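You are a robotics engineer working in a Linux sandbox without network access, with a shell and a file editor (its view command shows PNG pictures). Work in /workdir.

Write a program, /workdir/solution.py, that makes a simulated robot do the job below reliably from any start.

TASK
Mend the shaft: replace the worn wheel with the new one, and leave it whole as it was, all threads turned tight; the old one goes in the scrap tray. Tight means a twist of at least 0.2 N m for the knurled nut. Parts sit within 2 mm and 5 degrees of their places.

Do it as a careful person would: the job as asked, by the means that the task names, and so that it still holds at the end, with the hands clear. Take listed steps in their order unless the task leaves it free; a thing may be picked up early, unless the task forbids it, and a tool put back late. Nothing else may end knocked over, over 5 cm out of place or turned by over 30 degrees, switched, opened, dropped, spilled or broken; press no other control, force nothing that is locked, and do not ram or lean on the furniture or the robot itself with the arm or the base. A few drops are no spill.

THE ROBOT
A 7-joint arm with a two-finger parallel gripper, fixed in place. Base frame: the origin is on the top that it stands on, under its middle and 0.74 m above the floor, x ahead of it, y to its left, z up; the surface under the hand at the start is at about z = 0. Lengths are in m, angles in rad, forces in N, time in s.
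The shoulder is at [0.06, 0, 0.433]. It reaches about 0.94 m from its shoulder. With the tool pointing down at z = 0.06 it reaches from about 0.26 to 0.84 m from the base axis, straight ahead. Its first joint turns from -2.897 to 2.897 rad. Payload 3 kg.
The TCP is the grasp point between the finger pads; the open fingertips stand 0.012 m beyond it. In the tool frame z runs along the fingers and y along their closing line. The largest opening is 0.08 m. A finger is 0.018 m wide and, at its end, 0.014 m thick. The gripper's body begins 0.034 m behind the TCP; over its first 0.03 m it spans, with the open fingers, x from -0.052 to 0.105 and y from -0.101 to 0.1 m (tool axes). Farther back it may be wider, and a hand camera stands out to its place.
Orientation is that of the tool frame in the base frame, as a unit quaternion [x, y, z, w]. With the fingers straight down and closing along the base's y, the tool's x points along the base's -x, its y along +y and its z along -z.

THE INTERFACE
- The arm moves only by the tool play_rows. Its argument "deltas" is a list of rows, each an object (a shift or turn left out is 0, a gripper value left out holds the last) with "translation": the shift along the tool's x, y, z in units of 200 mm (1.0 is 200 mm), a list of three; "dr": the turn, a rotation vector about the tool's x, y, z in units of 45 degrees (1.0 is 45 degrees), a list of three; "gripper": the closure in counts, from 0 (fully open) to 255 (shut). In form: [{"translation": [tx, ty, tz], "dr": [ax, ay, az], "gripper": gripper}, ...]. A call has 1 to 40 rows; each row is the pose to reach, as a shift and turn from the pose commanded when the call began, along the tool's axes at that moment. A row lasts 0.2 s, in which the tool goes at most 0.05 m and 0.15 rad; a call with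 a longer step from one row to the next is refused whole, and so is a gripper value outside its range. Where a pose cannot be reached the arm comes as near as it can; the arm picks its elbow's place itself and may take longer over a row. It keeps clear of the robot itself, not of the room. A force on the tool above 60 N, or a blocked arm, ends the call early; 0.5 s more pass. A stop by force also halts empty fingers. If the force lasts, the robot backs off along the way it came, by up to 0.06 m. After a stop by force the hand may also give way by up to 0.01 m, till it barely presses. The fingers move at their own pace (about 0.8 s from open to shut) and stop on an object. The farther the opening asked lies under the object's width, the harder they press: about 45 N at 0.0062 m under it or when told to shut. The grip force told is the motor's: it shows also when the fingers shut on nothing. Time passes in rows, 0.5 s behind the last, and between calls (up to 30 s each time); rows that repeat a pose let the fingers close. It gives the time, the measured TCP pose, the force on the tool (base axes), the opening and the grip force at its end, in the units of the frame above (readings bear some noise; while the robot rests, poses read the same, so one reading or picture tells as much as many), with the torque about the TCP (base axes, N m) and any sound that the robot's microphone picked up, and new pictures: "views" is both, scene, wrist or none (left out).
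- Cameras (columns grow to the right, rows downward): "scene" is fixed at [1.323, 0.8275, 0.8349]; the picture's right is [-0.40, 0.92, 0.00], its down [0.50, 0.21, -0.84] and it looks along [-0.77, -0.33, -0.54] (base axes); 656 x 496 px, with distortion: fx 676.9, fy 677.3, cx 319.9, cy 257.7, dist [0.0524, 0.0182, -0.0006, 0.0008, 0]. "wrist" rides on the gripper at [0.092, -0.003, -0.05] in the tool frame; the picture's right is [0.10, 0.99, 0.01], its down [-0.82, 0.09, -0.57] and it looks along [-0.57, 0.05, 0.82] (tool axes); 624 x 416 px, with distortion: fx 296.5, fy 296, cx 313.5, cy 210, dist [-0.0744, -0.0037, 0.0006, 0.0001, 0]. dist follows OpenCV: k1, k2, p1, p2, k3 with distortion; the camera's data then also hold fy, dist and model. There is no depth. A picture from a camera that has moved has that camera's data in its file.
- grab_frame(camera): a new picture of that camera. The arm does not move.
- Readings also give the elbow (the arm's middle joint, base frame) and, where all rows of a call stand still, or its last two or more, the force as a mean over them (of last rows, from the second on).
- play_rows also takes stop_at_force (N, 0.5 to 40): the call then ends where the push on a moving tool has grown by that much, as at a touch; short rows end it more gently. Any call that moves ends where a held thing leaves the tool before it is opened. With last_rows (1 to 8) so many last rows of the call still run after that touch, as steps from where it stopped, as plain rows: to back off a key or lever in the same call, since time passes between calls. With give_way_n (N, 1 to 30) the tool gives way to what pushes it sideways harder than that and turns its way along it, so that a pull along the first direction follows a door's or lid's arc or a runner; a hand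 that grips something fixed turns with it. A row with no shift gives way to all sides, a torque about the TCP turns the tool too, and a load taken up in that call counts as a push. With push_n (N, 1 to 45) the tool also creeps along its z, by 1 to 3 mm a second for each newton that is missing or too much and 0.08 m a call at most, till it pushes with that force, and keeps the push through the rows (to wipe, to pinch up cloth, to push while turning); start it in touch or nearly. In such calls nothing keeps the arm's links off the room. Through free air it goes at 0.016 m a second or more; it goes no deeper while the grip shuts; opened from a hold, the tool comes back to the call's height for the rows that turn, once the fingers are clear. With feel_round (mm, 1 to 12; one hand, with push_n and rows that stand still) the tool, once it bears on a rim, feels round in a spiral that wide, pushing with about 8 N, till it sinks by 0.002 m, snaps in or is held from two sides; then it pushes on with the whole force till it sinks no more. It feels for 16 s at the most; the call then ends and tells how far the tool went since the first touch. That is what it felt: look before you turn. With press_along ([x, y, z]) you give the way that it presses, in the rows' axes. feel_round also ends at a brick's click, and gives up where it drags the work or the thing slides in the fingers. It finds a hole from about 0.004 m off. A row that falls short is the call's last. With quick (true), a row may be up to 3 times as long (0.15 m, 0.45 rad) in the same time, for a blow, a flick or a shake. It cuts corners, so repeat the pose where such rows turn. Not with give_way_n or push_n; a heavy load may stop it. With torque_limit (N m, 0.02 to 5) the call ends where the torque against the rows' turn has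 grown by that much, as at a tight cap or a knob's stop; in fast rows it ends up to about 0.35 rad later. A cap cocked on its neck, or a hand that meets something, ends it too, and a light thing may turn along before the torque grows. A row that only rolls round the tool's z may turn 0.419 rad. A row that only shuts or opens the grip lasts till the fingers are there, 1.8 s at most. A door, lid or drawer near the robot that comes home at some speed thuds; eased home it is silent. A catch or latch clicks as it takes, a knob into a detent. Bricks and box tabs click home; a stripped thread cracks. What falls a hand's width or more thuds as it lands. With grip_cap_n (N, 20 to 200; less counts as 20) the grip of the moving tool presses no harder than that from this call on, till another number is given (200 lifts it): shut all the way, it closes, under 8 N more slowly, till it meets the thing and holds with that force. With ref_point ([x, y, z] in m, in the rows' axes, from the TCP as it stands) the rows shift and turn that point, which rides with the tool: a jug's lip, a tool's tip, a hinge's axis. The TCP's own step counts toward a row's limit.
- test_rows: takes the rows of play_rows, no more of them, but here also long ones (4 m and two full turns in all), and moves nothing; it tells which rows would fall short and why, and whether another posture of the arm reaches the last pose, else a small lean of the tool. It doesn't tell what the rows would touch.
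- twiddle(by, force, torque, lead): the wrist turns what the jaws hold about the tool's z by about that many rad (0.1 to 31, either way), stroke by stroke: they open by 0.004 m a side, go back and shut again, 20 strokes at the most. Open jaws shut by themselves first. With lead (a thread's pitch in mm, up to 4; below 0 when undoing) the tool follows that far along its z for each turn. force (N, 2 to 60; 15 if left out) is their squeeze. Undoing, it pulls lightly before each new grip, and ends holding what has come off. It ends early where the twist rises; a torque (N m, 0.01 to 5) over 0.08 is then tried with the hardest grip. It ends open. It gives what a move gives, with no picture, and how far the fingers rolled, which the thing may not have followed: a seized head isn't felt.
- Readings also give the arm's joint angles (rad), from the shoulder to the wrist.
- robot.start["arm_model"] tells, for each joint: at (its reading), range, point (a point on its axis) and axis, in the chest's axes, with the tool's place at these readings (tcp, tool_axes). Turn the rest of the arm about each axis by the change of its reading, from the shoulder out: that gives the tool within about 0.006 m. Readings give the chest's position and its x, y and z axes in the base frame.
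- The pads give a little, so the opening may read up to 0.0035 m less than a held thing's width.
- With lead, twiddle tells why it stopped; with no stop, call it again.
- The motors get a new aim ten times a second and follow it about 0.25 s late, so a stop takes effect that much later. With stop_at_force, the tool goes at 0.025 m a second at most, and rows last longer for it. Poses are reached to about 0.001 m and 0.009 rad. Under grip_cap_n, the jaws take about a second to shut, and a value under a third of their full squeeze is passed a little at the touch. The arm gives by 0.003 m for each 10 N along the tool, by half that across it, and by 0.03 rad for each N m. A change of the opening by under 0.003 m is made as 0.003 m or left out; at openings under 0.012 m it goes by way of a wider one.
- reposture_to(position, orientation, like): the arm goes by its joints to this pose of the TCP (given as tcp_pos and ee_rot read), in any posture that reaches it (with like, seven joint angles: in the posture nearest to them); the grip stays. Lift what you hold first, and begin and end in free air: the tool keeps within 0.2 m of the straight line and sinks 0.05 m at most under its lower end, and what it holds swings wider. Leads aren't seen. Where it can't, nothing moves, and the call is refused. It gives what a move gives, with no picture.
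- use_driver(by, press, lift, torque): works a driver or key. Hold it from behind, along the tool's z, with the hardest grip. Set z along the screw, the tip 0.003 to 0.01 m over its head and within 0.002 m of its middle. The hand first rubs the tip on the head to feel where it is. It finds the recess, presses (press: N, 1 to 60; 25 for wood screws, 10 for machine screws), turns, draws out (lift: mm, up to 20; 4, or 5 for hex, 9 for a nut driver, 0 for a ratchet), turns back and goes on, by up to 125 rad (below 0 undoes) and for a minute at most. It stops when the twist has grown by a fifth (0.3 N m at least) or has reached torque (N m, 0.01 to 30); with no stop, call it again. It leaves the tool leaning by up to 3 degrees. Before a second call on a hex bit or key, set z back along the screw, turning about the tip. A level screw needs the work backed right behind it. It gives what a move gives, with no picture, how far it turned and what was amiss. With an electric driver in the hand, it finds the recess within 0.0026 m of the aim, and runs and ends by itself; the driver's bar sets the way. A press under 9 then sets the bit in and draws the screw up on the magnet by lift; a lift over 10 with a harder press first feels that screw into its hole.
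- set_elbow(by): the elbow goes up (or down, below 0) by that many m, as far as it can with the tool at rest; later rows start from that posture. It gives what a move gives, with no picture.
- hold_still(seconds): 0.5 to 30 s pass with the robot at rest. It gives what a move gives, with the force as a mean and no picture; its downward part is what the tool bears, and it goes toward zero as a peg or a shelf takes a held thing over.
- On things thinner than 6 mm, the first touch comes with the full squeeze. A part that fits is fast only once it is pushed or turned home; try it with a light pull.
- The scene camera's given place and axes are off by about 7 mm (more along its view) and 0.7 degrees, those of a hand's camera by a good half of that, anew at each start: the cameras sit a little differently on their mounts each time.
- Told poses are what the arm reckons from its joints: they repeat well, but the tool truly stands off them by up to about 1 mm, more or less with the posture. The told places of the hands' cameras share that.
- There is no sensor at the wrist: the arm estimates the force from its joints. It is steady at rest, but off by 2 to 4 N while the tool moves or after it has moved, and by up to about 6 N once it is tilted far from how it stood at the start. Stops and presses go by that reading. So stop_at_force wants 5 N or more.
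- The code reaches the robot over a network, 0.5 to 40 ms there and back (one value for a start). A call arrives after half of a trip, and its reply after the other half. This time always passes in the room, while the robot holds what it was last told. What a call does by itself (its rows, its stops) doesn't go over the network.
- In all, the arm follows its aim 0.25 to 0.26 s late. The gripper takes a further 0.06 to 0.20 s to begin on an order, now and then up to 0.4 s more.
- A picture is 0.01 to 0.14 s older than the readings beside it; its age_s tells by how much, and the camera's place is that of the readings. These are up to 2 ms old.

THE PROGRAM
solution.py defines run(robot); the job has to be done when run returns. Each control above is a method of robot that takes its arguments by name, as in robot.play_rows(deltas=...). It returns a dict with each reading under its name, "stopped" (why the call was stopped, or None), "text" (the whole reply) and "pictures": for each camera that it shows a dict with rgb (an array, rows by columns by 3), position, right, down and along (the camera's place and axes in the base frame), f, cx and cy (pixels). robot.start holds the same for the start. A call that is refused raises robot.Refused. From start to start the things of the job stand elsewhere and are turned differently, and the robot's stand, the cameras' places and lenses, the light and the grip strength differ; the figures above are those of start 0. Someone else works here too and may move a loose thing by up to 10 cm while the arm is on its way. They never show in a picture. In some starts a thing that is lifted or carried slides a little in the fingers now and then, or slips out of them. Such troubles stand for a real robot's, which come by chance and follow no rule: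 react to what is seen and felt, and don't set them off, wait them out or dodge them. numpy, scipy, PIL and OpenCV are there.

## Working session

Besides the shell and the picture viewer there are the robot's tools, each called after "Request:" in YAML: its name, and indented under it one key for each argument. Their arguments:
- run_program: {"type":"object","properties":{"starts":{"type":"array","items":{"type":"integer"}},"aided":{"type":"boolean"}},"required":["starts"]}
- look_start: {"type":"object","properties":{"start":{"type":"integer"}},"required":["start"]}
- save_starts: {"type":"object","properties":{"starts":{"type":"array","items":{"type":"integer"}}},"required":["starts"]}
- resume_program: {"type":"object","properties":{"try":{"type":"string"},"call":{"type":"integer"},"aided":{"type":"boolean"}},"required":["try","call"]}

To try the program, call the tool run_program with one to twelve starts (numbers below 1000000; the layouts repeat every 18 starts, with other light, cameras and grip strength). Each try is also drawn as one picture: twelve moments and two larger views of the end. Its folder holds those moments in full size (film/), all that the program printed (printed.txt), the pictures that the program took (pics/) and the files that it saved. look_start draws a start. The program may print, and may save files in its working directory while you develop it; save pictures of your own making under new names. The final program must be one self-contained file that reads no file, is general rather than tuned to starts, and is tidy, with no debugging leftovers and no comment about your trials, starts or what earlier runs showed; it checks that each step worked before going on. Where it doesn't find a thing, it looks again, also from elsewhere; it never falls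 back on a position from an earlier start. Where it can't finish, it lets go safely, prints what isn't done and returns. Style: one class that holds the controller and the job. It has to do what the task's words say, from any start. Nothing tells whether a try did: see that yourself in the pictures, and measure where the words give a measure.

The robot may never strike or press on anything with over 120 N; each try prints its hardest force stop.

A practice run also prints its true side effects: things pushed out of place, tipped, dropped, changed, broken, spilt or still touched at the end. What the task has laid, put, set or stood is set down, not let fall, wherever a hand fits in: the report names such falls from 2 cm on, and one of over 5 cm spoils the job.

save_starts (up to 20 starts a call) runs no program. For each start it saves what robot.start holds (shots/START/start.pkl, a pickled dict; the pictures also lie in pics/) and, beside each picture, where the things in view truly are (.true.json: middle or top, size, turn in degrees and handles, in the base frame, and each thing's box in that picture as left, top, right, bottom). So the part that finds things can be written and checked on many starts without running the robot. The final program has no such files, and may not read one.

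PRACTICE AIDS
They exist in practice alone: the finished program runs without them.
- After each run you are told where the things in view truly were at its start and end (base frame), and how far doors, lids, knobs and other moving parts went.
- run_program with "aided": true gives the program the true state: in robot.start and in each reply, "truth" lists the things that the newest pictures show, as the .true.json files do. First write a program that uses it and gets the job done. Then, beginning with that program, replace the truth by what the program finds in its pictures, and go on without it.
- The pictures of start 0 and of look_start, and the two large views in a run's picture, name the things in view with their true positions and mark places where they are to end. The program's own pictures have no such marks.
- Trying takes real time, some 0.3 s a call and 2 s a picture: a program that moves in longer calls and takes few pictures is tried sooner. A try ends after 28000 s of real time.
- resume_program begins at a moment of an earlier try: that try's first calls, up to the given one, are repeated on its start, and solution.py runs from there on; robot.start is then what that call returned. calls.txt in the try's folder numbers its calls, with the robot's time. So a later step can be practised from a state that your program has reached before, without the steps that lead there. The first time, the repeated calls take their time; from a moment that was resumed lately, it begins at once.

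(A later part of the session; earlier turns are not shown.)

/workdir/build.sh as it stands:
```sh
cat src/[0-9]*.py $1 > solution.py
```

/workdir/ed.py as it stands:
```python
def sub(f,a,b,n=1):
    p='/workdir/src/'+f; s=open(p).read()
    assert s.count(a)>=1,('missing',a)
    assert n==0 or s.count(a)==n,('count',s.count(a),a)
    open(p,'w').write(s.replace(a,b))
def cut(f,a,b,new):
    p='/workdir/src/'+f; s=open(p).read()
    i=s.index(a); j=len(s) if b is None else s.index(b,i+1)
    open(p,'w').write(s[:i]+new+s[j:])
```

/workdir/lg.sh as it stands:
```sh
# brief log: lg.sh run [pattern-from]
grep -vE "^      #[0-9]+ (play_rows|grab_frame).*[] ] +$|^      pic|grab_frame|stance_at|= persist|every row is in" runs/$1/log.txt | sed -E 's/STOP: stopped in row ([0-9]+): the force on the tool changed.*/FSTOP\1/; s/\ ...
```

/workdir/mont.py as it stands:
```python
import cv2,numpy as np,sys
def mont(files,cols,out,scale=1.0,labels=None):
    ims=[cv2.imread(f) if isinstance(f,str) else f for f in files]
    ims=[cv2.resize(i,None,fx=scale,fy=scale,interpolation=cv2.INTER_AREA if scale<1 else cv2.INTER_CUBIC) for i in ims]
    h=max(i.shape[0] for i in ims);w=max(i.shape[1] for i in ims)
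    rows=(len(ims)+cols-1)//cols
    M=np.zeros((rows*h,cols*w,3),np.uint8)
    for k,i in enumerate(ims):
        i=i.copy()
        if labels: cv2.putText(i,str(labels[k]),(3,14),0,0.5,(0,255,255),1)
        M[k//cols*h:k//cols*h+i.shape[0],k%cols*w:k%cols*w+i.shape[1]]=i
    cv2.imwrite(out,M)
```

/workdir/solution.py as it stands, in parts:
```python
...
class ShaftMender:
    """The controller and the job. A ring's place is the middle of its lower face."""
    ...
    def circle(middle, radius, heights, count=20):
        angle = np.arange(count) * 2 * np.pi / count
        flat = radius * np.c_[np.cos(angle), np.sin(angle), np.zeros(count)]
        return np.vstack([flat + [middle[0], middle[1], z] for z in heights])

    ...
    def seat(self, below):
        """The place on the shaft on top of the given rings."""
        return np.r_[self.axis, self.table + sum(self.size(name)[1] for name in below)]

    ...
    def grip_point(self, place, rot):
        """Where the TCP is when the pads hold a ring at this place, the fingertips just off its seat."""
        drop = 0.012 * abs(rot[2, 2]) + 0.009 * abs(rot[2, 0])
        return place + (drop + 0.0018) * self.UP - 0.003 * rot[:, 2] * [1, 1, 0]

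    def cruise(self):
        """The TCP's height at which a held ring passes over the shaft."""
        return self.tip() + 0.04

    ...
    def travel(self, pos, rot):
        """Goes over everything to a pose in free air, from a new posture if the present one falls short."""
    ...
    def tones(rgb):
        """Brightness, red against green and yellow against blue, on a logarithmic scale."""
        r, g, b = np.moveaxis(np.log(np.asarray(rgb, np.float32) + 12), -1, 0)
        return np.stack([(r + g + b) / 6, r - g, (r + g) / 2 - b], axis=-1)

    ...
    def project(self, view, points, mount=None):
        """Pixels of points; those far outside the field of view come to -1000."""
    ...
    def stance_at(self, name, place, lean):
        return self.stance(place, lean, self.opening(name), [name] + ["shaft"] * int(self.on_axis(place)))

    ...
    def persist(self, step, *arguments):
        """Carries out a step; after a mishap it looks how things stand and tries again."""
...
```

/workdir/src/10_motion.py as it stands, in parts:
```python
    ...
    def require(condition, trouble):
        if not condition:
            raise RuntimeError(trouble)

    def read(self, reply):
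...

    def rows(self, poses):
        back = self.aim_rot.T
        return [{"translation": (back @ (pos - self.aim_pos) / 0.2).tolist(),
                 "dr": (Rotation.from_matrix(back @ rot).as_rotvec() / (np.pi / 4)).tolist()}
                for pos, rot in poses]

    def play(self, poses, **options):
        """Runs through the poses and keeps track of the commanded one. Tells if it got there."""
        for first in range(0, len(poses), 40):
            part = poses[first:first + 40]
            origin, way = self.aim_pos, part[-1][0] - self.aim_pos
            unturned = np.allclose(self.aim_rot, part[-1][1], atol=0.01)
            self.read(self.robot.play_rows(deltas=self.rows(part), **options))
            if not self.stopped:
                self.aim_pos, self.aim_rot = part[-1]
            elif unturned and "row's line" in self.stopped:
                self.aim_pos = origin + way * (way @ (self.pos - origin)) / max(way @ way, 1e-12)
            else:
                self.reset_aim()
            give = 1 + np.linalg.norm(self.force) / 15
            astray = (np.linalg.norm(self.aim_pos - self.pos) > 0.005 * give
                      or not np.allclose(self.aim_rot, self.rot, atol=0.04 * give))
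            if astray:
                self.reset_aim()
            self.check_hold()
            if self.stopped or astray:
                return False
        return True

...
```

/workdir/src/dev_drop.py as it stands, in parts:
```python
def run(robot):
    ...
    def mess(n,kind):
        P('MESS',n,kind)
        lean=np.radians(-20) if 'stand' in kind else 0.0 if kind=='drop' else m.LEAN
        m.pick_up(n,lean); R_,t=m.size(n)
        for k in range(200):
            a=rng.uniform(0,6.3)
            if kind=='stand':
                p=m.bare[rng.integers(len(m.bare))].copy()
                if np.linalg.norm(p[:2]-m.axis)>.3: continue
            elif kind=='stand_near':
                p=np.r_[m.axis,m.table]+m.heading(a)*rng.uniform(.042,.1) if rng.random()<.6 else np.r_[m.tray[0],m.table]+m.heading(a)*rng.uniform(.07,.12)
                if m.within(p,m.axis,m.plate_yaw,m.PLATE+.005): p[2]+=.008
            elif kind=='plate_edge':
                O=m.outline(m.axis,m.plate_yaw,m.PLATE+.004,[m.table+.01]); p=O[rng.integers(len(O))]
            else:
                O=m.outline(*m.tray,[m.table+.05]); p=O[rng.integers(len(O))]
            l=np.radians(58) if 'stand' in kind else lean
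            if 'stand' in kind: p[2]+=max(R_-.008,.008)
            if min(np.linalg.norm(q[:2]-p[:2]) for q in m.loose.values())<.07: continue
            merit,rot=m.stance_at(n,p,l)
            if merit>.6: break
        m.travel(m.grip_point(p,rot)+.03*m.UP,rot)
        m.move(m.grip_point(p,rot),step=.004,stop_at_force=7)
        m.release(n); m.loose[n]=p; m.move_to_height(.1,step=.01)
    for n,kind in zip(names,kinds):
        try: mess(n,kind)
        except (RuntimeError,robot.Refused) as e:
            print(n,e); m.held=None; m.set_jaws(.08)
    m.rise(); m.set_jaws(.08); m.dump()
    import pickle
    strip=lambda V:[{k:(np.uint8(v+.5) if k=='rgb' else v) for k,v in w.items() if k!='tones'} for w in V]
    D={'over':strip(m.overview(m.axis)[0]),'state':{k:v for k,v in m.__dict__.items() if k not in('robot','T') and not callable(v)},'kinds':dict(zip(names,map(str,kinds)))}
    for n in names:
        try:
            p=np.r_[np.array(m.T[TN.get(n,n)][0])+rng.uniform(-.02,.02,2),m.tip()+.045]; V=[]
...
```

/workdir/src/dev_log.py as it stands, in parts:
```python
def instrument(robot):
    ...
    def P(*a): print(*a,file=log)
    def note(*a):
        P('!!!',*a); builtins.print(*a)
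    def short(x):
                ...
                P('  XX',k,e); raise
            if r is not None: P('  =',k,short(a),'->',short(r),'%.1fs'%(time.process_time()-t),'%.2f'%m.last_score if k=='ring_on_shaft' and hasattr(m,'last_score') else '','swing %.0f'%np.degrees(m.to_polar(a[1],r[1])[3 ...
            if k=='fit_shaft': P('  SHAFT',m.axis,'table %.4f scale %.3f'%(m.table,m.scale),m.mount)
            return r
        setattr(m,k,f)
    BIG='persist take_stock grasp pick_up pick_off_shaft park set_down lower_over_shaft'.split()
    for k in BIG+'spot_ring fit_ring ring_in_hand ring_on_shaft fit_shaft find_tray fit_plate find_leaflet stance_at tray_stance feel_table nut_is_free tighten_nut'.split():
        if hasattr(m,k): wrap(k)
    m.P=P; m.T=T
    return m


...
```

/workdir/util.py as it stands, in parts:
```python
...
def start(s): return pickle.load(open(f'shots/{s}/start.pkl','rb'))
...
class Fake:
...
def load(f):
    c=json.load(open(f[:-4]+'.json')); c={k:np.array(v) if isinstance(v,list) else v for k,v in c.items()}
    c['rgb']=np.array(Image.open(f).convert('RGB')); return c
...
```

```bash
cd /workdir; python3 -c "
from util import *
a=start(0)['arm_model']; print(np.array(a['range']).T); print(np.array(a['point'])); print(np.array(a['axis']))"; grep -A7 "#97 " runs/019_start7/log.txt | cut -c1-220;  grep -h "test_rows.*short" runs/019_start{7,9,13}/log.txt | sed -E 's/row [0-9, ]*\(/(/' | cut -c1-170; grep -c "test_rows" runs/019_start{7,9,13}/log.txt
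```

```text
[[-2.8623 -1.7279 -2.8623  0.1047 -2.8623 -0.576  -3.6477]
 [ 2.8623  1.7279  2.8623  3.0369  2.8623  3.1241  2.0769]]
[[ 0.06    0.      0.    ]
 [ 0.06    0.      0.    ]
 [ 0.0231 -0.0657  0.3069]
 [ 0.0606  0.0052  0.3266]
 [ 0.2209  0.3047  0.1295]
 [ 0.2209  0.3047  0.1295]
 [ 0.2626  0.3822  0.0225]]
[[ 0.      0.      1.    ]
 [-0.872   0.4895  0.    ]
 [-0.1166 -0.2078  0.9712]
 [-0.8832  0.4689 -0.0057]
 [ 0.3506  0.6521 -0.6722]
 [-0.8807  0.4736  0.0001]
 [-0.0001  0.0001 -1.    ]]
      #97 play_rows 9  t 284.7 [0.4423, 0.3514, 0.3642] F [-0.5, -0.1, 2.3] w 0.0272 57.6 j [ 0.86  0.03  0.1   2.3  -0.96  1.04 -1.  ]  
      #98 reposture_to 0  t 288.3 [0.4021, 0.3922, 0.3647] F [0.5, 3.3, -3.1] w 0.0272 58.4 j [0.4  0.03 0.25 2.29 0.95 1.04 1.01]  
      #99 test_rows every row is in reach
      #100 play_rows 11  t 291.0 [0.4101, 0.4012, 0.0629] F [-0.3, 3.5, -1.9] w 0.0272 57.9 j [0.37 0.8  0.33 2.07 1.14 0.61 0.52]  
      #101 play_rows 1  t 291.8 [0.4099, 0.4012, 0.0591] F [-0.7, 3.4, -1.7] w 0.0272 57.9 j [0.37 0.81 0.33 2.07 1.14 0.61 0.52]  
      #102 play_rows 8 {'stop_at_force': 8} t 293.9 [0.4106, 0.401, 0.0219] F [-0.1, 3.1, -2.2] w 0.0272 57.9 j [0.37 0.92 0.33 2.   1.14 0.59 0.48]  
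      #103 play_rows 11 {'stop_at_force': 7} t 295.7 [0.4108, 0.401, 0.015] F [-0.1, 2.8, -1.8] w 0.0272 58.2 j [0.37 0.94 0.32 1.98 1.14 0.58 0.47] STOP: stopped in row 7: the force on the tool changed by as much as was
      #104 play_rows 2 {'grip_cap_n': 200} t 296.8 [0.4108, 0.401, 0.0149] F [-0.3, 3.0, -2.3] w 0.0422 0.1 j [0.37 0.94 0.32 1.98 1.14 0.58 0.47]  
      #93 test_rows would fall short: (row 10: the arm is stretched; short by 0.003 m and 0.052 rad; another posture of the arm reaches the last pose)
      #94 test_rows would fall short: (row 34: joint 5, 6 at its end (1 is at the shoulder); short by 0.001 m and 0.506 rad; another posture of the arm reaches the last p
      #95 test_rows would fall short: (row 20: joint 5, 6 at its end (1 is at the shoulder); short by 0.002 m and 0.349 rad; another posture of the arm reaches the last p
      #107 test_rows would fall short: (row 23: the arm is stretched; short by 0.005 m and 0.052 rad; another posture of the arm reaches the last pose)
      #108 test_rows would fall short: (row 17: joint 5, 6 at its end (1 is at the shoulder); short by 0.001 m and 0.663 rad; another posture of the arm reaches the last 
      #109 test_rows would fall short: (row 18: joint 5, 6 at its end (1 is at the shoulder); short by 0.001 m and 0.524 rad; another posture of the arm reaches the last 
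      #137 test_rows would fall short: (row 8: the arm is stretched; short by 0.005 m and 0.122 
      #138 test_rows would fall short: (row 18: joint 5, 6 at its end (1 is at the shoulder); short by 0.003 m and 0.768 rad; another posture of the arm reaches the last 
      #139 test_rows would fall short: (row 19: joint 5, 6 at its end (1 is at the shoulder); short by 0.002 m and 0.698 rad; another posture of the arm reaches the last 
      #167 test_rows would fall short: (row 17: joint 5, 6 at its end (1 is at the shoulder); short by 0.002 m and 0.524 rad; another posture of the arm reaches the last 
      #168 test_rows would fall short: (row 17: joint 5, 6 at its end (1 is at the shoulder); short by 0.002 m and 0.524 rad; another posture of the arm reaches the last 
      #169 test_rows would fall short: (row 18: joint 5, 6 at its end (1 is at the shoulder); short by 0.003 m and 0.454 rad; another posture of the arm reaches the last 
      #199 test_rows would fall short: (row 18: joint 2, 7 at its end (1 is at the shoulder); short by 0.006 m and 1.204 rad; another posture of the arm reaches the last 
      #200 test_rows would fall short: (row 16: joint 2, 7 at its end (1 is at the shoulder); short by 0.004 m and 1.117 rad; another posture of the arm reaches the last 
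      #201 test_rows would fall short: (row 16: joint 2, 7 at its end (1 is at the shoulder); short by 0.004 m and 1.082 rad; another posture of the arm reaches the l
      #211 test_rows would fall short: (row 17: joint 5, 6 at its end (1 is at the shoulder); short by 0.001 m and 0.401 rad; another posture of the arm reaches the last 
      #212 test_rows would fall short: (row 22: joint 5, 6 at its end (1 is at the shoulder); short by 0.002 m and 0.314 rad; another posture of the arm reaches the last 
      #213 test_rows would fall short: (row 24: joint 5, 6 at its end (1 is at the shoulder); short by 0.003 m and 0.157 rad; another posture of the arm reaches the last 
      #227 test_rows would fall short: (row 31: joint 2, 7 at its end (1 is at the shoulder); short by 0.002 m and 1.012 rad; another posture of the arm reaches the last 
      #228 test_rows would fall short: (row 16: joint 2, 7 at its end (1 is at the shoulder); short by 0.002 m and 0.838 rad; another posture of the arm reaches the last 
      #229 test_rows would fall short: (row 17: joint 2, 7 at its end (1 is at the shoulder); short by 0.003 m and 0.768 rad; another posture of the arm reaches the last 
      #262 test_rows would fall short: (row 19: joint 2, 7 at its end (1 is at the shoulder); short by 0.003 m and 0.803 rad; another posture of the arm reaches the last 
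      #263 test_rows would fall short: (row 19: joint 2, 7 at its end (1 is at the shoulder); short by 0.002 m and 0.716 rad; another posture of the arm reaches the last 
      #264 test_rows would fall short: (row 19: joint 2, 7 at its end (1 is at the shoulder); short by 0.001 m and 0.681 rad; another posture of the arm reaches the last 
      #60 test_rows would fall short: (row 14: joint 7 at its end (1 is at the shoulder); short by 0.004 m and 2.88 rad; another posture of the arm reaches the last pose)
      #61 test_rows would fall short: (row 14: joint 7 at its end (1 is at the shoulder); short by 0.004 m and 2.88 rad; another posture of the arm reaches the last pose)
      #62 test_rows would fall short: (row 14: joint 7 at its end (1 is at the shoulder); short by 0.004 m and 2.88 rad; another posture of the arm reaches the last pose)
      #153 test_rows would fall short: (row 16: joint 5, 6 at its end (1 is at the shoulder); short by 0.001 m and 0.087 rad; another posture of the arm reaches the last 
      #154 test_rows would fall short: (row 16: joint 5, 6 at its end (1 is at the shoulder); short by 0.001 m and 0.087 rad; another posture of the arm reaches the last 
      #155 test_rows would fall short: (row 17: joint 5, 6 at its end (1 is at the shoulder); short by 0.001 m and 0.087 rad; another posture of the arm reaches the last 
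      #190 test_rows would fall short: (row 17: joint 5, 6 at its end (1 is at the shoulder); short by 0.002 m and 0.559 rad; another posture of the arm reaches the last 
      #191 test_rows would fall short: (row 17: joint 5, 6 at its end (1 is at the shoulder); short by 0.002 m and 0.559 rad; another posture of the arm reaches the last 
      #192 test_rows would fall short: (row 19: joint 5, 6 at its end (1 is at the shoulder); short by 0.002 m and 0.559 rad; another posture of the arm reaches the last 
runs/019_start7/log.txt:55
runs/019_start9/log.txt:36
runs/019_start13/log.txt:63
```

```bash
cd /workdir && python3 - <<'E'
from ed import *
cut('10_motion.py','    def rows','    def play','''    def rows(self, poses):
        """The poses as rows from the commanded one, with turns that run on past half a circle."""
        back, turn, rows = self.aim_rot.T, np.zeros(3), []
        for pos, rot in poses:
            short = Rotation.from_matrix(back @ rot).as_rotvec()
            long = short * (1 - 2 * np.pi / max(np.linalg.norm(short), 1e-9))
            turn = min(short, long, key=lambda way: np.linalg.norm(way - turn))
            rows.append({"translation": (back @ (pos - self.aim_pos) / 0.2).tolist(),
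                         "dr": (turn / (np.pi / 4)).tolist()})
        return rows

''')
sub('dev_log.py',"        P('!!!',*a); builtins.print(*a)","        P('!!!',*a); st['said']=st.get('said',0)+1\n        if st['said']<7 or 'Trouble' not in a[0]: builtins.print(*a)")
sub('dev_log.py',"    m.P=P; m.T=T","    m.P=P; m.T=T; globals()['print']=note")
sub('dev_drop.py',"            if merit>.6: break\n","            if merit>.4: break\n        m.require(rot is not None,'no spot')\n")
sub('dev_drop.py',"            a=rng.uniform(0,6.3)\n","            a=rng.uniform(0,6.3)\n            if k==150 and kind!='drop': kind='stand'\n")
sub('dev_drop.py',"m.PLATE+.004","m.PLATE+.006")
sub('dev_drop.py',"[m.table+.01]","[m.table+.014]")
sub('dev_drop.py',"    for n,kind in zip(names,kinds):\n","    for n,kind in zip(names,kinds):\n        if n not in m.loose: continue\n")
E
cat > mkres.py <<'E'
# mkres.py RUN N body.py : solution.py that resumes with the state dumped at call N
import sys,base64,zlib,os
run,n,body=sys.argv[1:4]
os.system('sh build.sh src/dev_log.py')
b=base64.b64encode(zlib.compress(open(f'runs/{run}/state_{n}.pkl','rb').read())).decode()
open('solution.py','a').write(f'''

def run(robot):
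    import pickle,zlib,base64
    S=pickle.loads(zlib.decompress(base64.b64decode({b!r})))
    robot.start.setdefault('arm_model',S['arm'])
    m=instrument(robot); P=m.P
    m.__dict__.update(S)
'''+''.join('    '+l for l in open(body)))
E
cat > src/dev_travel.py <<'E'


def run(robot):
    m=instrument(robot); P=m.P
    rng=np.random.default_rng(1)
    m.persist(m.survey)
    for k in range(70):
        lean=rng.choice([0,0,m.LEAN,m.LEAN,m.LEAN,m.LEAN,.38])
        if k%2: p=m.seat(m.FIXED+['worn wheel','spacer','bearing']); h=m.cruise()
        else:
            B=m.bare[np.linalg.norm(m.bare[:,:2]-m.axis,axis=1)<.3]; p=B[rng.integers(len(B))]; h=m.table+.062
            if rng.random()<.3: p=np.r_[m.tray[0],m.table+.02]; h=m.table+.085
        merit,rot=m.stance_at('collar',p,lean)
        if merit<.3: continue
        P('GO',p,lean,merit)
        try: m.travel(np.r_[m.grip_point(p,rot)[:2],h],rot)
        except (RuntimeError,robot.Refused) as e: print('Trouble',e)
E
sh build.sh "src/dev_log.py src/dev_travel.py"; grep -B3 -A3 "MESS worn" runs/019_start9/log.txt | cut -c1-150; grep -A14 "MESS collar" runs/019_start13/log.txt | cut -c1-180 | grep -v play_rows
```

```text
      #224 test_rows every row is in reach
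      #225 play_rows 22  t 492.1 [0.4608, 0.1984, 0.1692] F [-0.4, -0.1, 0.1] w 0.0 43.4 j [ 0.59  0.27 -0.11  2.56  0.11  0.31  0.1 ] STOP: stopped i
      #226 play_rows 2 {'grip_cap_n': 200} t 493.6 [0.4607, 0.1981, 0.1689] F [0.0, -1.1, 0.9] w 0.08 0.1 j [ 0.59  0.27 -0.11  2.56  0.11  0.31  0.1 
MESS worn wheel plate_edge
>> pick_up [worn wheel 0.7854]
  = stance_at [worn wheel [ 0.5782  0.273  -0.0063] 0.7854] -> [2.7100 arr(3, 3)] 0.1s  swing 60 
      #227 test_rows every row is in reach
MESS collar stand
>> pick_up [collar -0.3491]
  = stance_at [collar [ 0.2871  0.3669 -0.0036] -0.3491] -> [2.6252 arr(3, 3)] 0.1s  swing 150 
      #153 test_rows would fall short: row 16, 17, 18, 19, 20, 21, 22, 23, 24, 25 (row 16: joint 5, 6 at its end (1 is at the shoulder); short by 0.001 m and 0.087 rad; another pos
      #154 test_rows would fall short: row 16, 17, 18, 19, 20, 21, 22, 23, 24, 25 (row 16: joint 5, 6 at its end (1 is at the shoulder); short by 0.001 m and 0.087 rad; another pos
      #155 test_rows would fall short: row 17, 18, 19, 20, 21, 22, 23, 24, 25, 26 (row 17: joint 5, 6 at its end (1 is at the shoulder); short by 0.001 m and 0.087 rad; another pos
      #158 reposture_to 0  t 343.8 [0.292, 0.3735, 0.3653] F [-1.6, -1.9, -0.4] w 0.0486 0.0 j [ 0.82 -0.06  0.14  2.28  0.17  1.24 -2.76]  
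      #159 test_rows every row is in reach
      #163 grab_frame 
      pic 20
```

Request:
run_program:
  starts: [7,5,16,15]
  aided: true

```text
start 7: the program crashed; ended at 0 s after 0 calls; force stops 0; side effects: none; picture: runs/020_start7/film.png
truly, at the start (base frame, m): belt pulley middle [0.599, 0.494, 0.037], turned 47.0 degrees; brass spacer middle [0.599, 0.494, 0.051], turned 47.0 degrees; new wheel middle [0.677, 0.388, 0.006], turned -84.0 degrees; brass spacer middle [0.599, 0.494, 0.081], turned 47.0 degrees; ball bearing middle [0.599, 0.494, 0.093], turned 47.0 degrees; end collar middle [0.599, 0.494, 0.104], turned 47.0 degrees; knurled nut middle [0.599, 0.494, 0.119], turned -28.0 degrees; worn wheel middle [0.599, 0.494, 0.066], turned 47.0 degrees; scrap tray top [0.663, 0.603, 0.001], turned -40.0 degrees; leaflet middle [0.376, 0.642, 0.136], turned 44.0 degrees
truly, at the end (base frame, m): belt pulley middle [0.599, 0.494, 0.037], turned 47.0 degrees; brass spacer middle [0.599, 0.494, 0.051], turned 47.0 degrees; new wheel middle [0.677, 0.388, 0.006], turned -84.0 degrees; brass spacer middle [0.599, 0.494, 0.081], turned 47.0 degrees; ball bearing middle [0.599, 0.494, 0.093], turned 47.0 degrees; end collar middle [0.599, 0.494, 0.104], turned 47.0 degrees; knurled nut middle [0.599, 0.494, 0.119], turned -28.0 degrees; worn wheel middle [0.599, 0.494, 0.066], turned 47.0 degrees; scrap tray top [0.663, 0.603, 0.001], turned -40.0 degrees; leaflet middle [0.376, 0.642, 0.136], turned 44.0 degrees
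Traceback (most recent call last):
  File "solution.py", line 1437, in run
    m.persist(m.survey)
    ~~~~~~~~~^^^^^^^^^^
  File "solution.py", line 1414, in f
    if k in BIG: P('>>',k,short(a))
                 ~^^^^^^^^^^^^^^^^^
  File "solution.py", line 1376, in P
    def P(*a): print(*a,file=log)
               ~~~~~^^^^^^^^^^^^^
TypeError: instrument.<locals>.note() got an unexpected keyword argument 'file'

start 5: the program crashed; ended at 0 s after 0 calls; force stops 0; side effects: none; picture: runs/020_start5/film.png
truly, at the start (base frame, m): belt pulley middle [0.332, -0.287, 0.036], turned 140.0 degrees; brass spacer middle [0.332, -0.287, 0.051], turned 140.0 degrees; new wheel middle [0.394, -0.174, 0.005], turned 61.0 degrees; brass spacer middle [0.332, -0.287, 0.082], turned 140.0 degrees; ball bearing middle [0.332, -0.287, 0.094], turned 140.0 degrees; end collar middle [0.332, -0.287, 0.106], turned 140.0 degrees; knurled nut middle [0.332, -0.287, 0.119], turned 140.0 degrees; worn wheel middle [0.332, -0.287, 0.066], turned 140.0 degrees; scrap tray top [0.127, -0.204, 0.0], turned 124.0 degrees; leaflet middle [0.091, -0.498, 0.122], turned 140.0 degrees
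truly, at the end (base frame, m): belt pulley middle [0.332, -0.287, 0.036], turned 140.0 degrees; brass spacer middle [0.332, -0.287, 0.051], turned 140.0 degrees; new wheel middle [0.394, -0.174, 0.005], turned 61.0 degrees; brass spacer middle [0.332, -0.287, 0.082], turned 140.0 degrees; ball bearing middle [0.332, -0.287, 0.094], turned 140.0 degrees; end collar middle [0.332, -0.287, 0.106], turned 140.0 degrees; knurled nut middle [0.332, -0.287, 0.119], turned 140.0 degrees; worn wheel middle [0.332, -0.287, 0.066], turned 140.0 degrees; scrap tray top [0.127, -0.204, 0.0], turned 124.0 degrees; leaflet middle [0.091, -0.498, 0.122], turned 140.0 degrees
Traceback (most recent call last):
  File "solution.py", line 1437, in run
    m.persist(m.survey)
    ~~~~~~~~~^^^^^^^^^^
  File "solution.py", line 1414, in f
    if k in BIG: P('>>',k,short(a))
                 ~^^^^^^^^^^^^^^^^^
  File "solution.py", line 1376, in P
    def P(*a): print(*a,file=log)
               ~~~~~^^^^^^^^^^^^^
TypeError: instrument.<locals>.note() got an unexpected keyword argument 'file'

start 16: the program crashed; ended at 0 s after 0 calls; force stops 0; side effects: none; picture: runs/020_start16/film.png
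truly, at the start (base frame, m): belt pulley middle [0.249, 0.403, 0.031], turned 59.0 degrees; brass spacer middle [0.249, 0.403, 0.045], turned 59.0 degrees; new wheel middle [0.43, 0.534, -0.001], turned -77.0 degrees; brass spacer middle [0.249, 0.403, 0.076], turned 59.0 degrees; ball bearing middle [0.249, 0.403, 0.088], turned 59.0 degrees; end collar middle [0.249, 0.403, 0.1], turned 59.0 degrees; knurled nut middle [0.249, 0.403, 0.114], turned -31.0 degrees; worn wheel middle [0.249, 0.403, 0.06], turned 59.0 degrees; scrap tray top [0.296, 0.622, -0.006], turned 53.0 degrees
truly, at the end (base frame, m): belt pulley middle [0.249, 0.403, 0.031], turned 59.0 degrees; brass spacer middle [0.249, 0.403, 0.045], turned 59.0 degrees; new wheel middle [0.43, 0.534, -0.001], turned -77.0 degrees; brass spacer middle [0.249, 0.403, 0.076], turned 59.0 degrees; ball bearing middle [0.249, 0.403, 0.088], turned 59.0 degrees; end collar middle [0.249, 0.403, 0.1], turned 59.0 degrees; knurled nut middle [0.249, 0.403, 0.114], turned -31.0 degrees; worn wheel middle [0.249, 0.403, 0.06], turned 59.0 degrees; scrap tray top [0.296, 0.622, -0.006], turned 53.0 degrees
Traceback (most recent call last):
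  File "solution.py", line 1437, in run
    m.persist(m.survey)
    ~~~~~~~~~^^^^^^^^^^
  File "solution.py", line 1414, in f
    if k in BIG: P('>>',k,short(a))
                 ~^^^^^^^^^^^^^^^^^
  File "solution.py", line 1376, in P
    def P(*a): print(*a,file=log)
               ~~~~~^^^^^^^^^^^^^
TypeError: instrument.<locals>.note() got an unexpected keyword argument 'file'

start 15: the program crashed; ended at 0 s after 0 calls; force stops 0; side effects: none; picture: runs/020_start15/film.png
truly, at the start (base frame, m): belt pulley middle [0.397, -0.312, 0.034], turned 131.0 degrees; new wheel middle [0.399, -0.157, 0.003], turned 107.0 degrees; brass spacer middle [0.397, -0.312, 0.078], turned 131.0 degrees; ball bearing middle [0.397, -0.312, 0.09], turned 131.0 degrees; end collar middle [0.397, -0.312, 0.102], turned 131.0 degrees; knurled nut middle [0.397, -0.312, 0.115], turned 131.0 degrees; worn wheel middle [0.397, -0.312, 0.063], turned 131.0 degrees; scrap tray top [0.204, -0.196, -0.001], turned 119.0 degrees; scrap tray middle [0.204, -0.196, 0.01], turned 119.0 degrees
truly, at the end (base frame, m): belt pulley middle [0.397, -0.312, 0.034], turned 131.0 degrees; new wheel middle [0.399, -0.157, 0.003], turned 107.0 degrees; brass spacer middle [0.397, -0.312, 0.078], turned 131.0 degrees; ball bearing middle [0.397, -0.312, 0.09], turned 131.0 degrees; end collar middle [0.397, -0.312, 0.102], turned 131.0 degrees; knurled nut middle [0.397, -0.312, 0.115], turned 131.0 degrees; worn wheel middle [0.397, -0.312, 0.063], turned 131.0 degrees; scrap tray top [0.204, -0.196, -0.001], turned 119.0 degrees; scrap tray middle [0.204, -0.196, 0.01], turned 119.0 degrees
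Traceback (most recent call last):
  File "solution.py", line 1437, in run
    m.persist(m.survey)
    ~~~~~~~~~^^^^^^^^^^
  File "solution.py", line 1414, in f
    if k in BIG: P('>>',k,short(a))
                 ~^^^^^^^^^^^^^^^^^
  File "solution.py", line 1376, in P
    def P(*a): print(*a,file=log)
               ~~~~~^^^^^^^^^^^^^
TypeError: instrument.<locals>.note() got an unexpected keyword argument 'file'
```

```bash
cd /workdir && python3 - <<'E'
from ed import *
sub('dev_log.py',"def P(*a): print(*a,file=log)","def P(*a): builtins.print(*a,file=log)")
E
cat > smoke.py <<'E'
import os,sys,runpy
from util import *
class F(Fake):
    class Refused(Exception): pass
    def play_rows(s,**k): print('smoke ok'); sys.exit()
    test_rows=grab_frame=play_rows
f=F(0); os.chdir('/tmp'); runpy.run_path('/workdir/solution.py')['run'](f)
E
sh build.sh "src/dev_log.py src/dev_travel.py"; python3 smoke.py; python3 -m pyflakes solution.py 2>&1 | head -3
```

```text
smoke ok
python3.13: No module named pyflakes
```

Request:
run_program:
  starts: [7,5,16]
  aided: true

```text
start 7: the program ran to its end; ended at 263 s after 161 calls; force stops 0; side effects: none; picture: runs/021_start7/film.png
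truly, at the start (base frame, m): belt pulley middle [0.599, 0.494, 0.037], turned 47.0 degrees; brass spacer middle [0.599, 0.494, 0.051], turned 47.0 degrees; new wheel middle [0.677, 0.388, 0.006], turned -84.0 degrees; brass spacer middle [0.599, 0.494, 0.081], turned 47.0 degrees; ball bearing middle [0.599, 0.494, 0.093], turned 47.0 degrees; end collar middle [0.599, 0.494, 0.104], turned 47.0 degrees; knurled nut middle [0.599, 0.494, 0.119], turned -28.0 degrees; worn wheel middle [0.599, 0.494, 0.066], turned 47.0 degrees; scrap tray top [0.663, 0.603, 0.001], turned -40.0 degrees; leaflet middle [0.376, 0.642, 0.136], turned 44.0 degrees
truly, at the end (base frame, m): belt pulley middle [0.599, 0.494, 0.037], turned 47.0 degrees; brass spacer middle [0.599, 0.494, 0.051], turned 47.0 degrees; new wheel middle [0.677, 0.388, 0.006], turned -84.0 degrees; brass spacer middle [0.599, 0.494, 0.081], turned 47.0 degrees; ball bearing middle [0.599, 0.494, 0.093], turned 47.0 degrees; end collar middle [0.599, 0.494, 0.104], turned 47.0 degrees; knurled nut middle [0.599, 0.494, 0.119], turned -28.0 degrees; worn wheel middle [0.599, 0.494, 0.066], turned 47.0 degrees; scrap tray top [0.663, 0.603, 0.001], turned -40.0 degrees; scrap tray middle [0.663, 0.603, 0.01], turned -40.0 degrees; leaflet middle [0.376, 0.642, 0.136], turned 44.0 degrees

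start 5: the program ran to its end; ended at 294 s after 189 calls; force stops 0; side effects: none; picture: runs/021_start5/film.png
truly, at the start (base frame, m): belt pulley middle [0.332, -0.287, 0.036], turned 140.0 degrees; brass spacer middle [0.332, -0.287, 0.051], turned 140.0 degrees; new wheel middle [0.394, -0.174, 0.005], turned 61.0 degrees; brass spacer middle [0.332, -0.287, 0.082], turned 140.0 degrees; ball bearing middle [0.332, -0.287, 0.094], turned 140.0 degrees; end collar middle [0.332, -0.287, 0.106], turned 140.0 degrees; knurled nut middle [0.332, -0.287, 0.119], turned 140.0 degrees; worn wheel middle [0.332, -0.287, 0.066], turned 140.0 degrees; scrap tray top [0.127, -0.204, 0.0], turned 124.0 degrees; leaflet middle [0.091, -0.498, 0.122], turned 140.0 degrees
truly, at the end (base frame, m): belt pulley middle [0.332, -0.287, 0.036], turned 140.0 degrees; brass spacer middle [0.332, -0.287, 0.051], turned 140.0 degrees; new wheel middle [0.394, -0.174, 0.005], turned 61.0 degrees; brass spacer middle [0.332, -0.287, 0.082], turned 140.0 degrees; ball bearing middle [0.332, -0.287, 0.094], turned 140.0 degrees; end collar middle [0.332, -0.287, 0.106], turned 140.0 degrees; knurled nut middle [0.332, -0.287, 0.119], turned 140.0 degrees; worn wheel middle [0.332, -0.287, 0.066], turned 140.0 degrees; scrap tray top [0.127, -0.204, 0.0], turned 124.0 degrees; scrap tray middle [0.127, -0.204, 0.01], turned 124.0 degrees; leaflet middle [0.091, -0.498, 0.122], turned 140.0 degrees

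start 16: the program ran to its end; ended at 348 s after 197 calls; force stops 0; side effects: none; picture: runs/021_start16/film.png
truly, at the start (base frame, m): belt pulley middle [0.249, 0.403, 0.031], turned 59.0 degrees; brass spacer middle [0.249, 0.403, 0.045], turned 59.0 degrees; new wheel middle [0.43, 0.534, -0.001], turned -77.0 degrees; brass spacer middle [0.249, 0.403, 0.076], turned 59.0 degrees; ball bearing middle [0.249, 0.403, 0.088], turned 59.0 degrees; end collar middle [0.249, 0.403, 0.1], turned 59.0 degrees; knurled nut middle [0.249, 0.403, 0.114], turned -31.0 degrees; worn wheel middle [0.249, 0.403, 0.06], turned 59.0 degrees; scrap tray top [0.296, 0.622, -0.006], turned 53.0 degrees
truly, at the end (base frame, m): belt pulley middle [0.249, 0.403, 0.031], turned 59.0 degrees; brass spacer middle [0.249, 0.403, 0.045], turned 59.0 degrees; new wheel middle [0.43, 0.534, -0.001], turned -77.0 degrees; brass spacer middle [0.249, 0.403, 0.076], turned 59.0 degrees; ball bearing middle [0.249, 0.403, 0.088], turned 59.0 degrees; end collar middle [0.249, 0.403, 0.1], turned 59.0 degrees; knurled nut middle [0.249, 0.403, 0.114], turned -31.0 degrees; worn wheel middle [0.249, 0.403, 0.06], turned 59.0 degrees; scrap tray top [0.296, 0.622, -0.006], turned 53.0 degrees; scrap tray middle [0.296, 0.622, 0.005], turned 53.0 degrees; leaflet middle [0.02, 0.585, 0.125], turned 59.0 degrees
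```

```bash
cd /workdir && for s in 7 5 16; do echo "== $s: go $(grep -c '^GO' runs/021_start$s/log.txt) short $(grep -c 'would fall' runs/021_start$s/log.txt) repost $(grep -c 'reposture' runs/021_start$s/log.txt)"; done; grep -h -B9 "reposture" runs/021_start{5,16}/log.txt | grep -v "every row" | sed -E 's/row [0-9, ]*\(/(/; s/F \[[^]]*\] w [0-9.]* [0-9.]*//; s/\(1 is at the shoulder\)//; s/; another.*//; s/  +/ /g' | cut -c1-150 | head -60
```

```text
== 7: go 51 short 2 repost 0
== 5: go 64 short 0 repost 0
== 16: go 68 short 0 repost 0
```

```bash
cd /workdir && python3 - <<'E'
import re,numpy as np
for s in (7,5,16):
    J=np.array([[float(x) for x in m.split()] for m in re.findall(r' j \[([^\]]*)\]',open(f'runs/021_start{s}/log.txt').read())])
    print(s,J.min(0),J.max(0))
E
sh build.sh "src/dev_log.py src/dev_drop.py"; python3 smoke.py
```

```text
7 [ 0.61 -0.49 -0.84  1.29 -0.91 -0.25 -1.98] [1.51 1.37 0.03 2.65 1.81 1.56 1.18]
5 [-1.62 -0.36 -0.    1.34 -1.46  0.16 -1.45] [-0.48  1.14  0.65  2.87  0.38  1.45  1.14]
16 [ 0.45 -0.31 -0.23  1.41 -1.31 -0.21 -1.32] [1.61 1.04 0.49 2.72 0.95 1.45 0.9 ]
smoke ok
```

Request:
run_program:
  starts: [2,3,6,8]
  aided: true

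```text
start 2: the program ran to its end; ended at 614 s after 311 calls; force stops 0; side effects: none; picture: runs/022_start2/film.png
truly, at the start (base frame, m): belt pulley middle [0.24, -0.387, 0.039], turned 127.0 degrees; brass spacer middle [0.24, -0.387, 0.053], turned 127.0 degrees; new wheel middle [0.198, -0.302, 0.008], turned 160.0 degrees; brass spacer middle [0.24, -0.387, 0.082], turned 127.0 degrees; ball bearing middle [0.24, -0.387, 0.094], turned 127.0 degrees; end collar middle [0.24, -0.387, 0.106], turned 127.0 degrees; knurled nut middle [0.24, -0.387, 0.119], turned -142.0 degrees; worn wheel middle [0.24, -0.387, 0.067], turned 127.0 degrees; scrap tray top [0.04, -0.266, 0.004], turned 139.0 degrees; leaflet middle [0.068, -0.597, 0.133], turned 129.0 degrees; scrap tray middle [0.04, -0.266, 0.014], turned 139.0 degrees
truly, at the end (base frame, m): belt pulley middle [0.24, -0.387, 0.039], turned 127.0 degrees; brass spacer middle [0.239, -0.387, 0.053], turned 127.0 degrees; new wheel middle [0.272, -0.316, 0.013], turned -91.0 degrees; brass spacer middle [0.118, -0.338, 0.006], turned -12.0 degrees; ball bearing middle [0.283, -0.406, 0.029], turned 90.0 degrees; end collar middle [0.274, -0.472, 0.014], turned 10.0 degrees; knurled nut middle [0.348, -0.16, 0.017], turned 121.0 degrees; worn wheel middle [0.391, -0.611, 0.025], turned 133.0 degrees; scrap tray middle [0.04, -0.266, 0.014], turned 139.0 degrees; leaflet middle [0.068, -0.597, 0.133], turned 129.0 degrees

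start 3: the program ran to its end; ended at 537 s after 297 calls; force stops 0; side effects: none; picture: runs/022_start3/film.png
truly, at the start (base frame, m): belt pulley middle [0.498, -0.017, 0.04], turned 168.0 degrees; brass spacer middle [0.498, -0.017, 0.055], turned 168.0 degrees; new wheel middle [0.524, 0.112, 0.008], turned 83.0 degrees; brass spacer middle [0.498, -0.017, 0.086], turned 168.0 degrees; ball bearing middle [0.498, -0.017, 0.098], turned 168.0 degrees; end collar middle [0.498, -0.017, 0.11], turned 168.0 degrees; knurled nut middle [0.498, -0.017, 0.126], turned -47.0 degrees; worn wheel middle [0.498, -0.017, 0.07], turned 168.0 degrees; scrap tray top [0.342, 0.096, 0.003], turned 172.0 degrees
truly, at the end (base frame, m): belt pulley middle [0.498, -0.017, 0.04], turned 168.0 degrees; brass spacer middle [0.498, -0.017, 0.055], turned 168.0 degrees; new wheel middle [0.695, -0.103, 0.027], turned -10.0 degrees; brass spacer middle [0.628, 0.193, 0.006], turned 128.0 degrees; ball bearing middle [0.403, 0.015, 0.02], turned 172.0 degrees; end collar middle [0.546, 0.045, 0.005], turned 95.0 degrees; knurled nut middle [0.734, 0.092, 0.017], turned -171.0 degrees; worn wheel middle [0.558, -0.053, 0.016], turned 147.0 degrees; scrap tray top [0.342, 0.096, 0.003], turned 172.0 degrees; leaflet middle [0.456, -0.239, 0.139], turned 167.0 degrees; scrap tray middle [0.342, 0.096, 0.013], turned 172.0 degrees
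spacer the spacer is not where it was

start 6: the program ran to its end; ended at 611 s after 307 calls; force stops 0; side effects: none; picture: runs/022_start6/film.png
truly, at the start (base frame, m): belt pulley middle [0.523, 0.189, 0.038], turned 46.0 degrees; brass spacer middle [0.523, 0.189, 0.052], turned 46.0 degrees; new wheel middle [0.657, 0.218, 0.007], turned -57.0 degrees; brass spacer middle [0.523, 0.189, 0.082], turned 46.0 degrees; ball bearing middle [0.523, 0.189, 0.094], turned 46.0 degrees; end collar middle [0.523, 0.189, 0.106], turned 46.0 degrees; knurled nut middle [0.523, 0.189, 0.12], turned -23.0 degrees; worn wheel middle [0.523, 0.189, 0.067], turned 46.0 degrees; scrap tray top [0.616, 0.382, 0.003], turned 59.0 degrees; leaflet middle [0.306, 0.344, 0.138], turned 44.0 degrees; scrap tray middle [0.616, 0.382, 0.013], turned 59.0 degrees
truly, at the end (base frame, m):

start 8: the program ran to its end; ended at 578 s after 308 calls; force stops 0; side effects: none; picture: runs/022_start8/film.png
truly, at the start (base frame, m): belt pulley middle [0.491, 0.054, 0.041], turned -175.0 degrees; new wheel middle [0.284, 0.218, 0.008], turned 180.0 degrees; brass spacer middle [0.491, 0.054, 0.088], turned -175.0 degrees; ball bearing middle [0.491, 0.054, 0.101], turned -175.0 degrees; end collar middle [0.491, 0.054, 0.112], turned -175.0 degrees; knurled nut middle [0.491, 0.054, 0.13], turned -126.0 degrees; worn wheel middle [0.491, 0.054, 0.072], turned -175.0 degrees; scrap tray top [0.276, -0.036, 0.004], turned -172.0 degrees; leaflet middle [0.61, -0.141, 0.123], turned 169.0 degrees; scrap tray middle [0.276, -0.036, 0.014], turned -172.0 degrees
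truly, at the end (base frame, m):
```

```bash
cd /workdir && ls runs/*/data.pkl; cat > ddata.py <<'E'
from util import *
import importlib,solution
from solution import ShaftMender
NAMES=['nut','collar','bearing','spacer','worn wheel','new wheel']
def sets():
    for f in sorted(glob.glob('runs/*/data.pkl')):
        D=pickle.load(open(f,'rb')); s=int(f.split('start')[1].split('/')[0])
        m=ShaftMender(Fake(s)); m.__dict__.update(D['state'])
        def fix(V):
            for v in V: v['rgb']=v['rgb'].astype(np.float32); v['tones']=m.tones(v['rgb'])
            return V
        fix(D['over'])
        for n in NAMES:
            if n in D: fix(D[n][1])
        yield f.split('/')[1],m,D
def centre(D,n):
    t=D[n][2]; return np.r_[t[0],np.mean(t[1])],t[2]
def crop(m,v,p,h=36,k=2,draw=None):
    u=m.project(v,p[None])[0]; im=cv2.getRectSubPix(np.uint8(np.clip(v['rgb'][:,:,::-1]*1.3,0,255)),(2*h,2*h),tuple(map(float,u)))
    im=cv2.resize(im,None,fx=k,fy=k,interpolation=cv2.INTER_CUBIC)
    if draw is not None:
        for q in (m.project(v,draw)-u+h)*k: cv2.circle(im,tuple(np.int32(q)),0,(0,255,0),-1)
    return im
if __name__=='__main__':
    ims=[];L=[]
    for r,m,D in sets():
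        for n in NAMES:
            if n in D:
                c,t=centre(D,n); ims+=[crop(m,D[n][1][0],c)]; L+=['%s %s'%(r[-2:],t)]
    mont(ims,9,'v/a.png',labels=L)
E
sh build.sh; python3 ddata.py; sh lg.sh 022_start3 | grep -A6 "MESS spacer"; sh lg.sh 019_start13 | grep -A12 "MESS collar" | tail -4; grep "TRUTH brass spacer " runs/022_start3/log.txt;  grep "TRUTH end" runs/019_start13/log.txt
```

```text
runs/019_start13/data.pkl
runs/019_start6/data.pkl
runs/022_start2/data.pkl
runs/022_start3/data.pkl
runs/022_start6/data.pkl
runs/022_start8/data.pkl
MESS spacer stand_near
>> pick_up [spacer -0.3491]
 TRUTH ball bearing [0.403, 0.015] [-0.001, 0.041] 90
 = spot_ring [V spacer [ 0.628 0.1924 -0.0005] 0.0150 0.0015] -> [[ 0.6265 0.1879 -0.0005] 0.4534] 0.0s 
 = spot_ring [V spacer [ 0.628 0.1924 -0.0005] 0.1200 0.0015] -> [[ 0.6265 0.1879 -0.0005] 0.4534] 0.0s 
 XX pick_up the spacer is not where it was
!!! spacer the spacer is not where it was
MESS bearing drop
>> pick_up [bearing 0.0000]
 = spot_ring [V bearing [ 0.4453 0.2084 -0.0036] 0.0150 0.0015] -> [[ 0.4453 0.2084 -0.0035] 0.6707] 0.0s 
 = fit_ring [view bearing [ 0.4453 0.2084 -0.0035] [0.0030 0.0030 0.0003 0.0100 0.0100]] -> [[ 0.4454 0.2079 -0.0036] [0.001 0.0017 1. ] 0.5834] 0.0s 
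        TRUTH brass spacer [0.498, -0.017] [0.079, 0.093] 0
        TRUTH brass spacer [0.628, 0.193] [-0.001, 0.013] 0
        TRUTH end collar [0.455, 0.337] [0.098, 0.109] 0
        TRUTH end collar [0.287, 0.366] [-0.004, 0.007] 0
```

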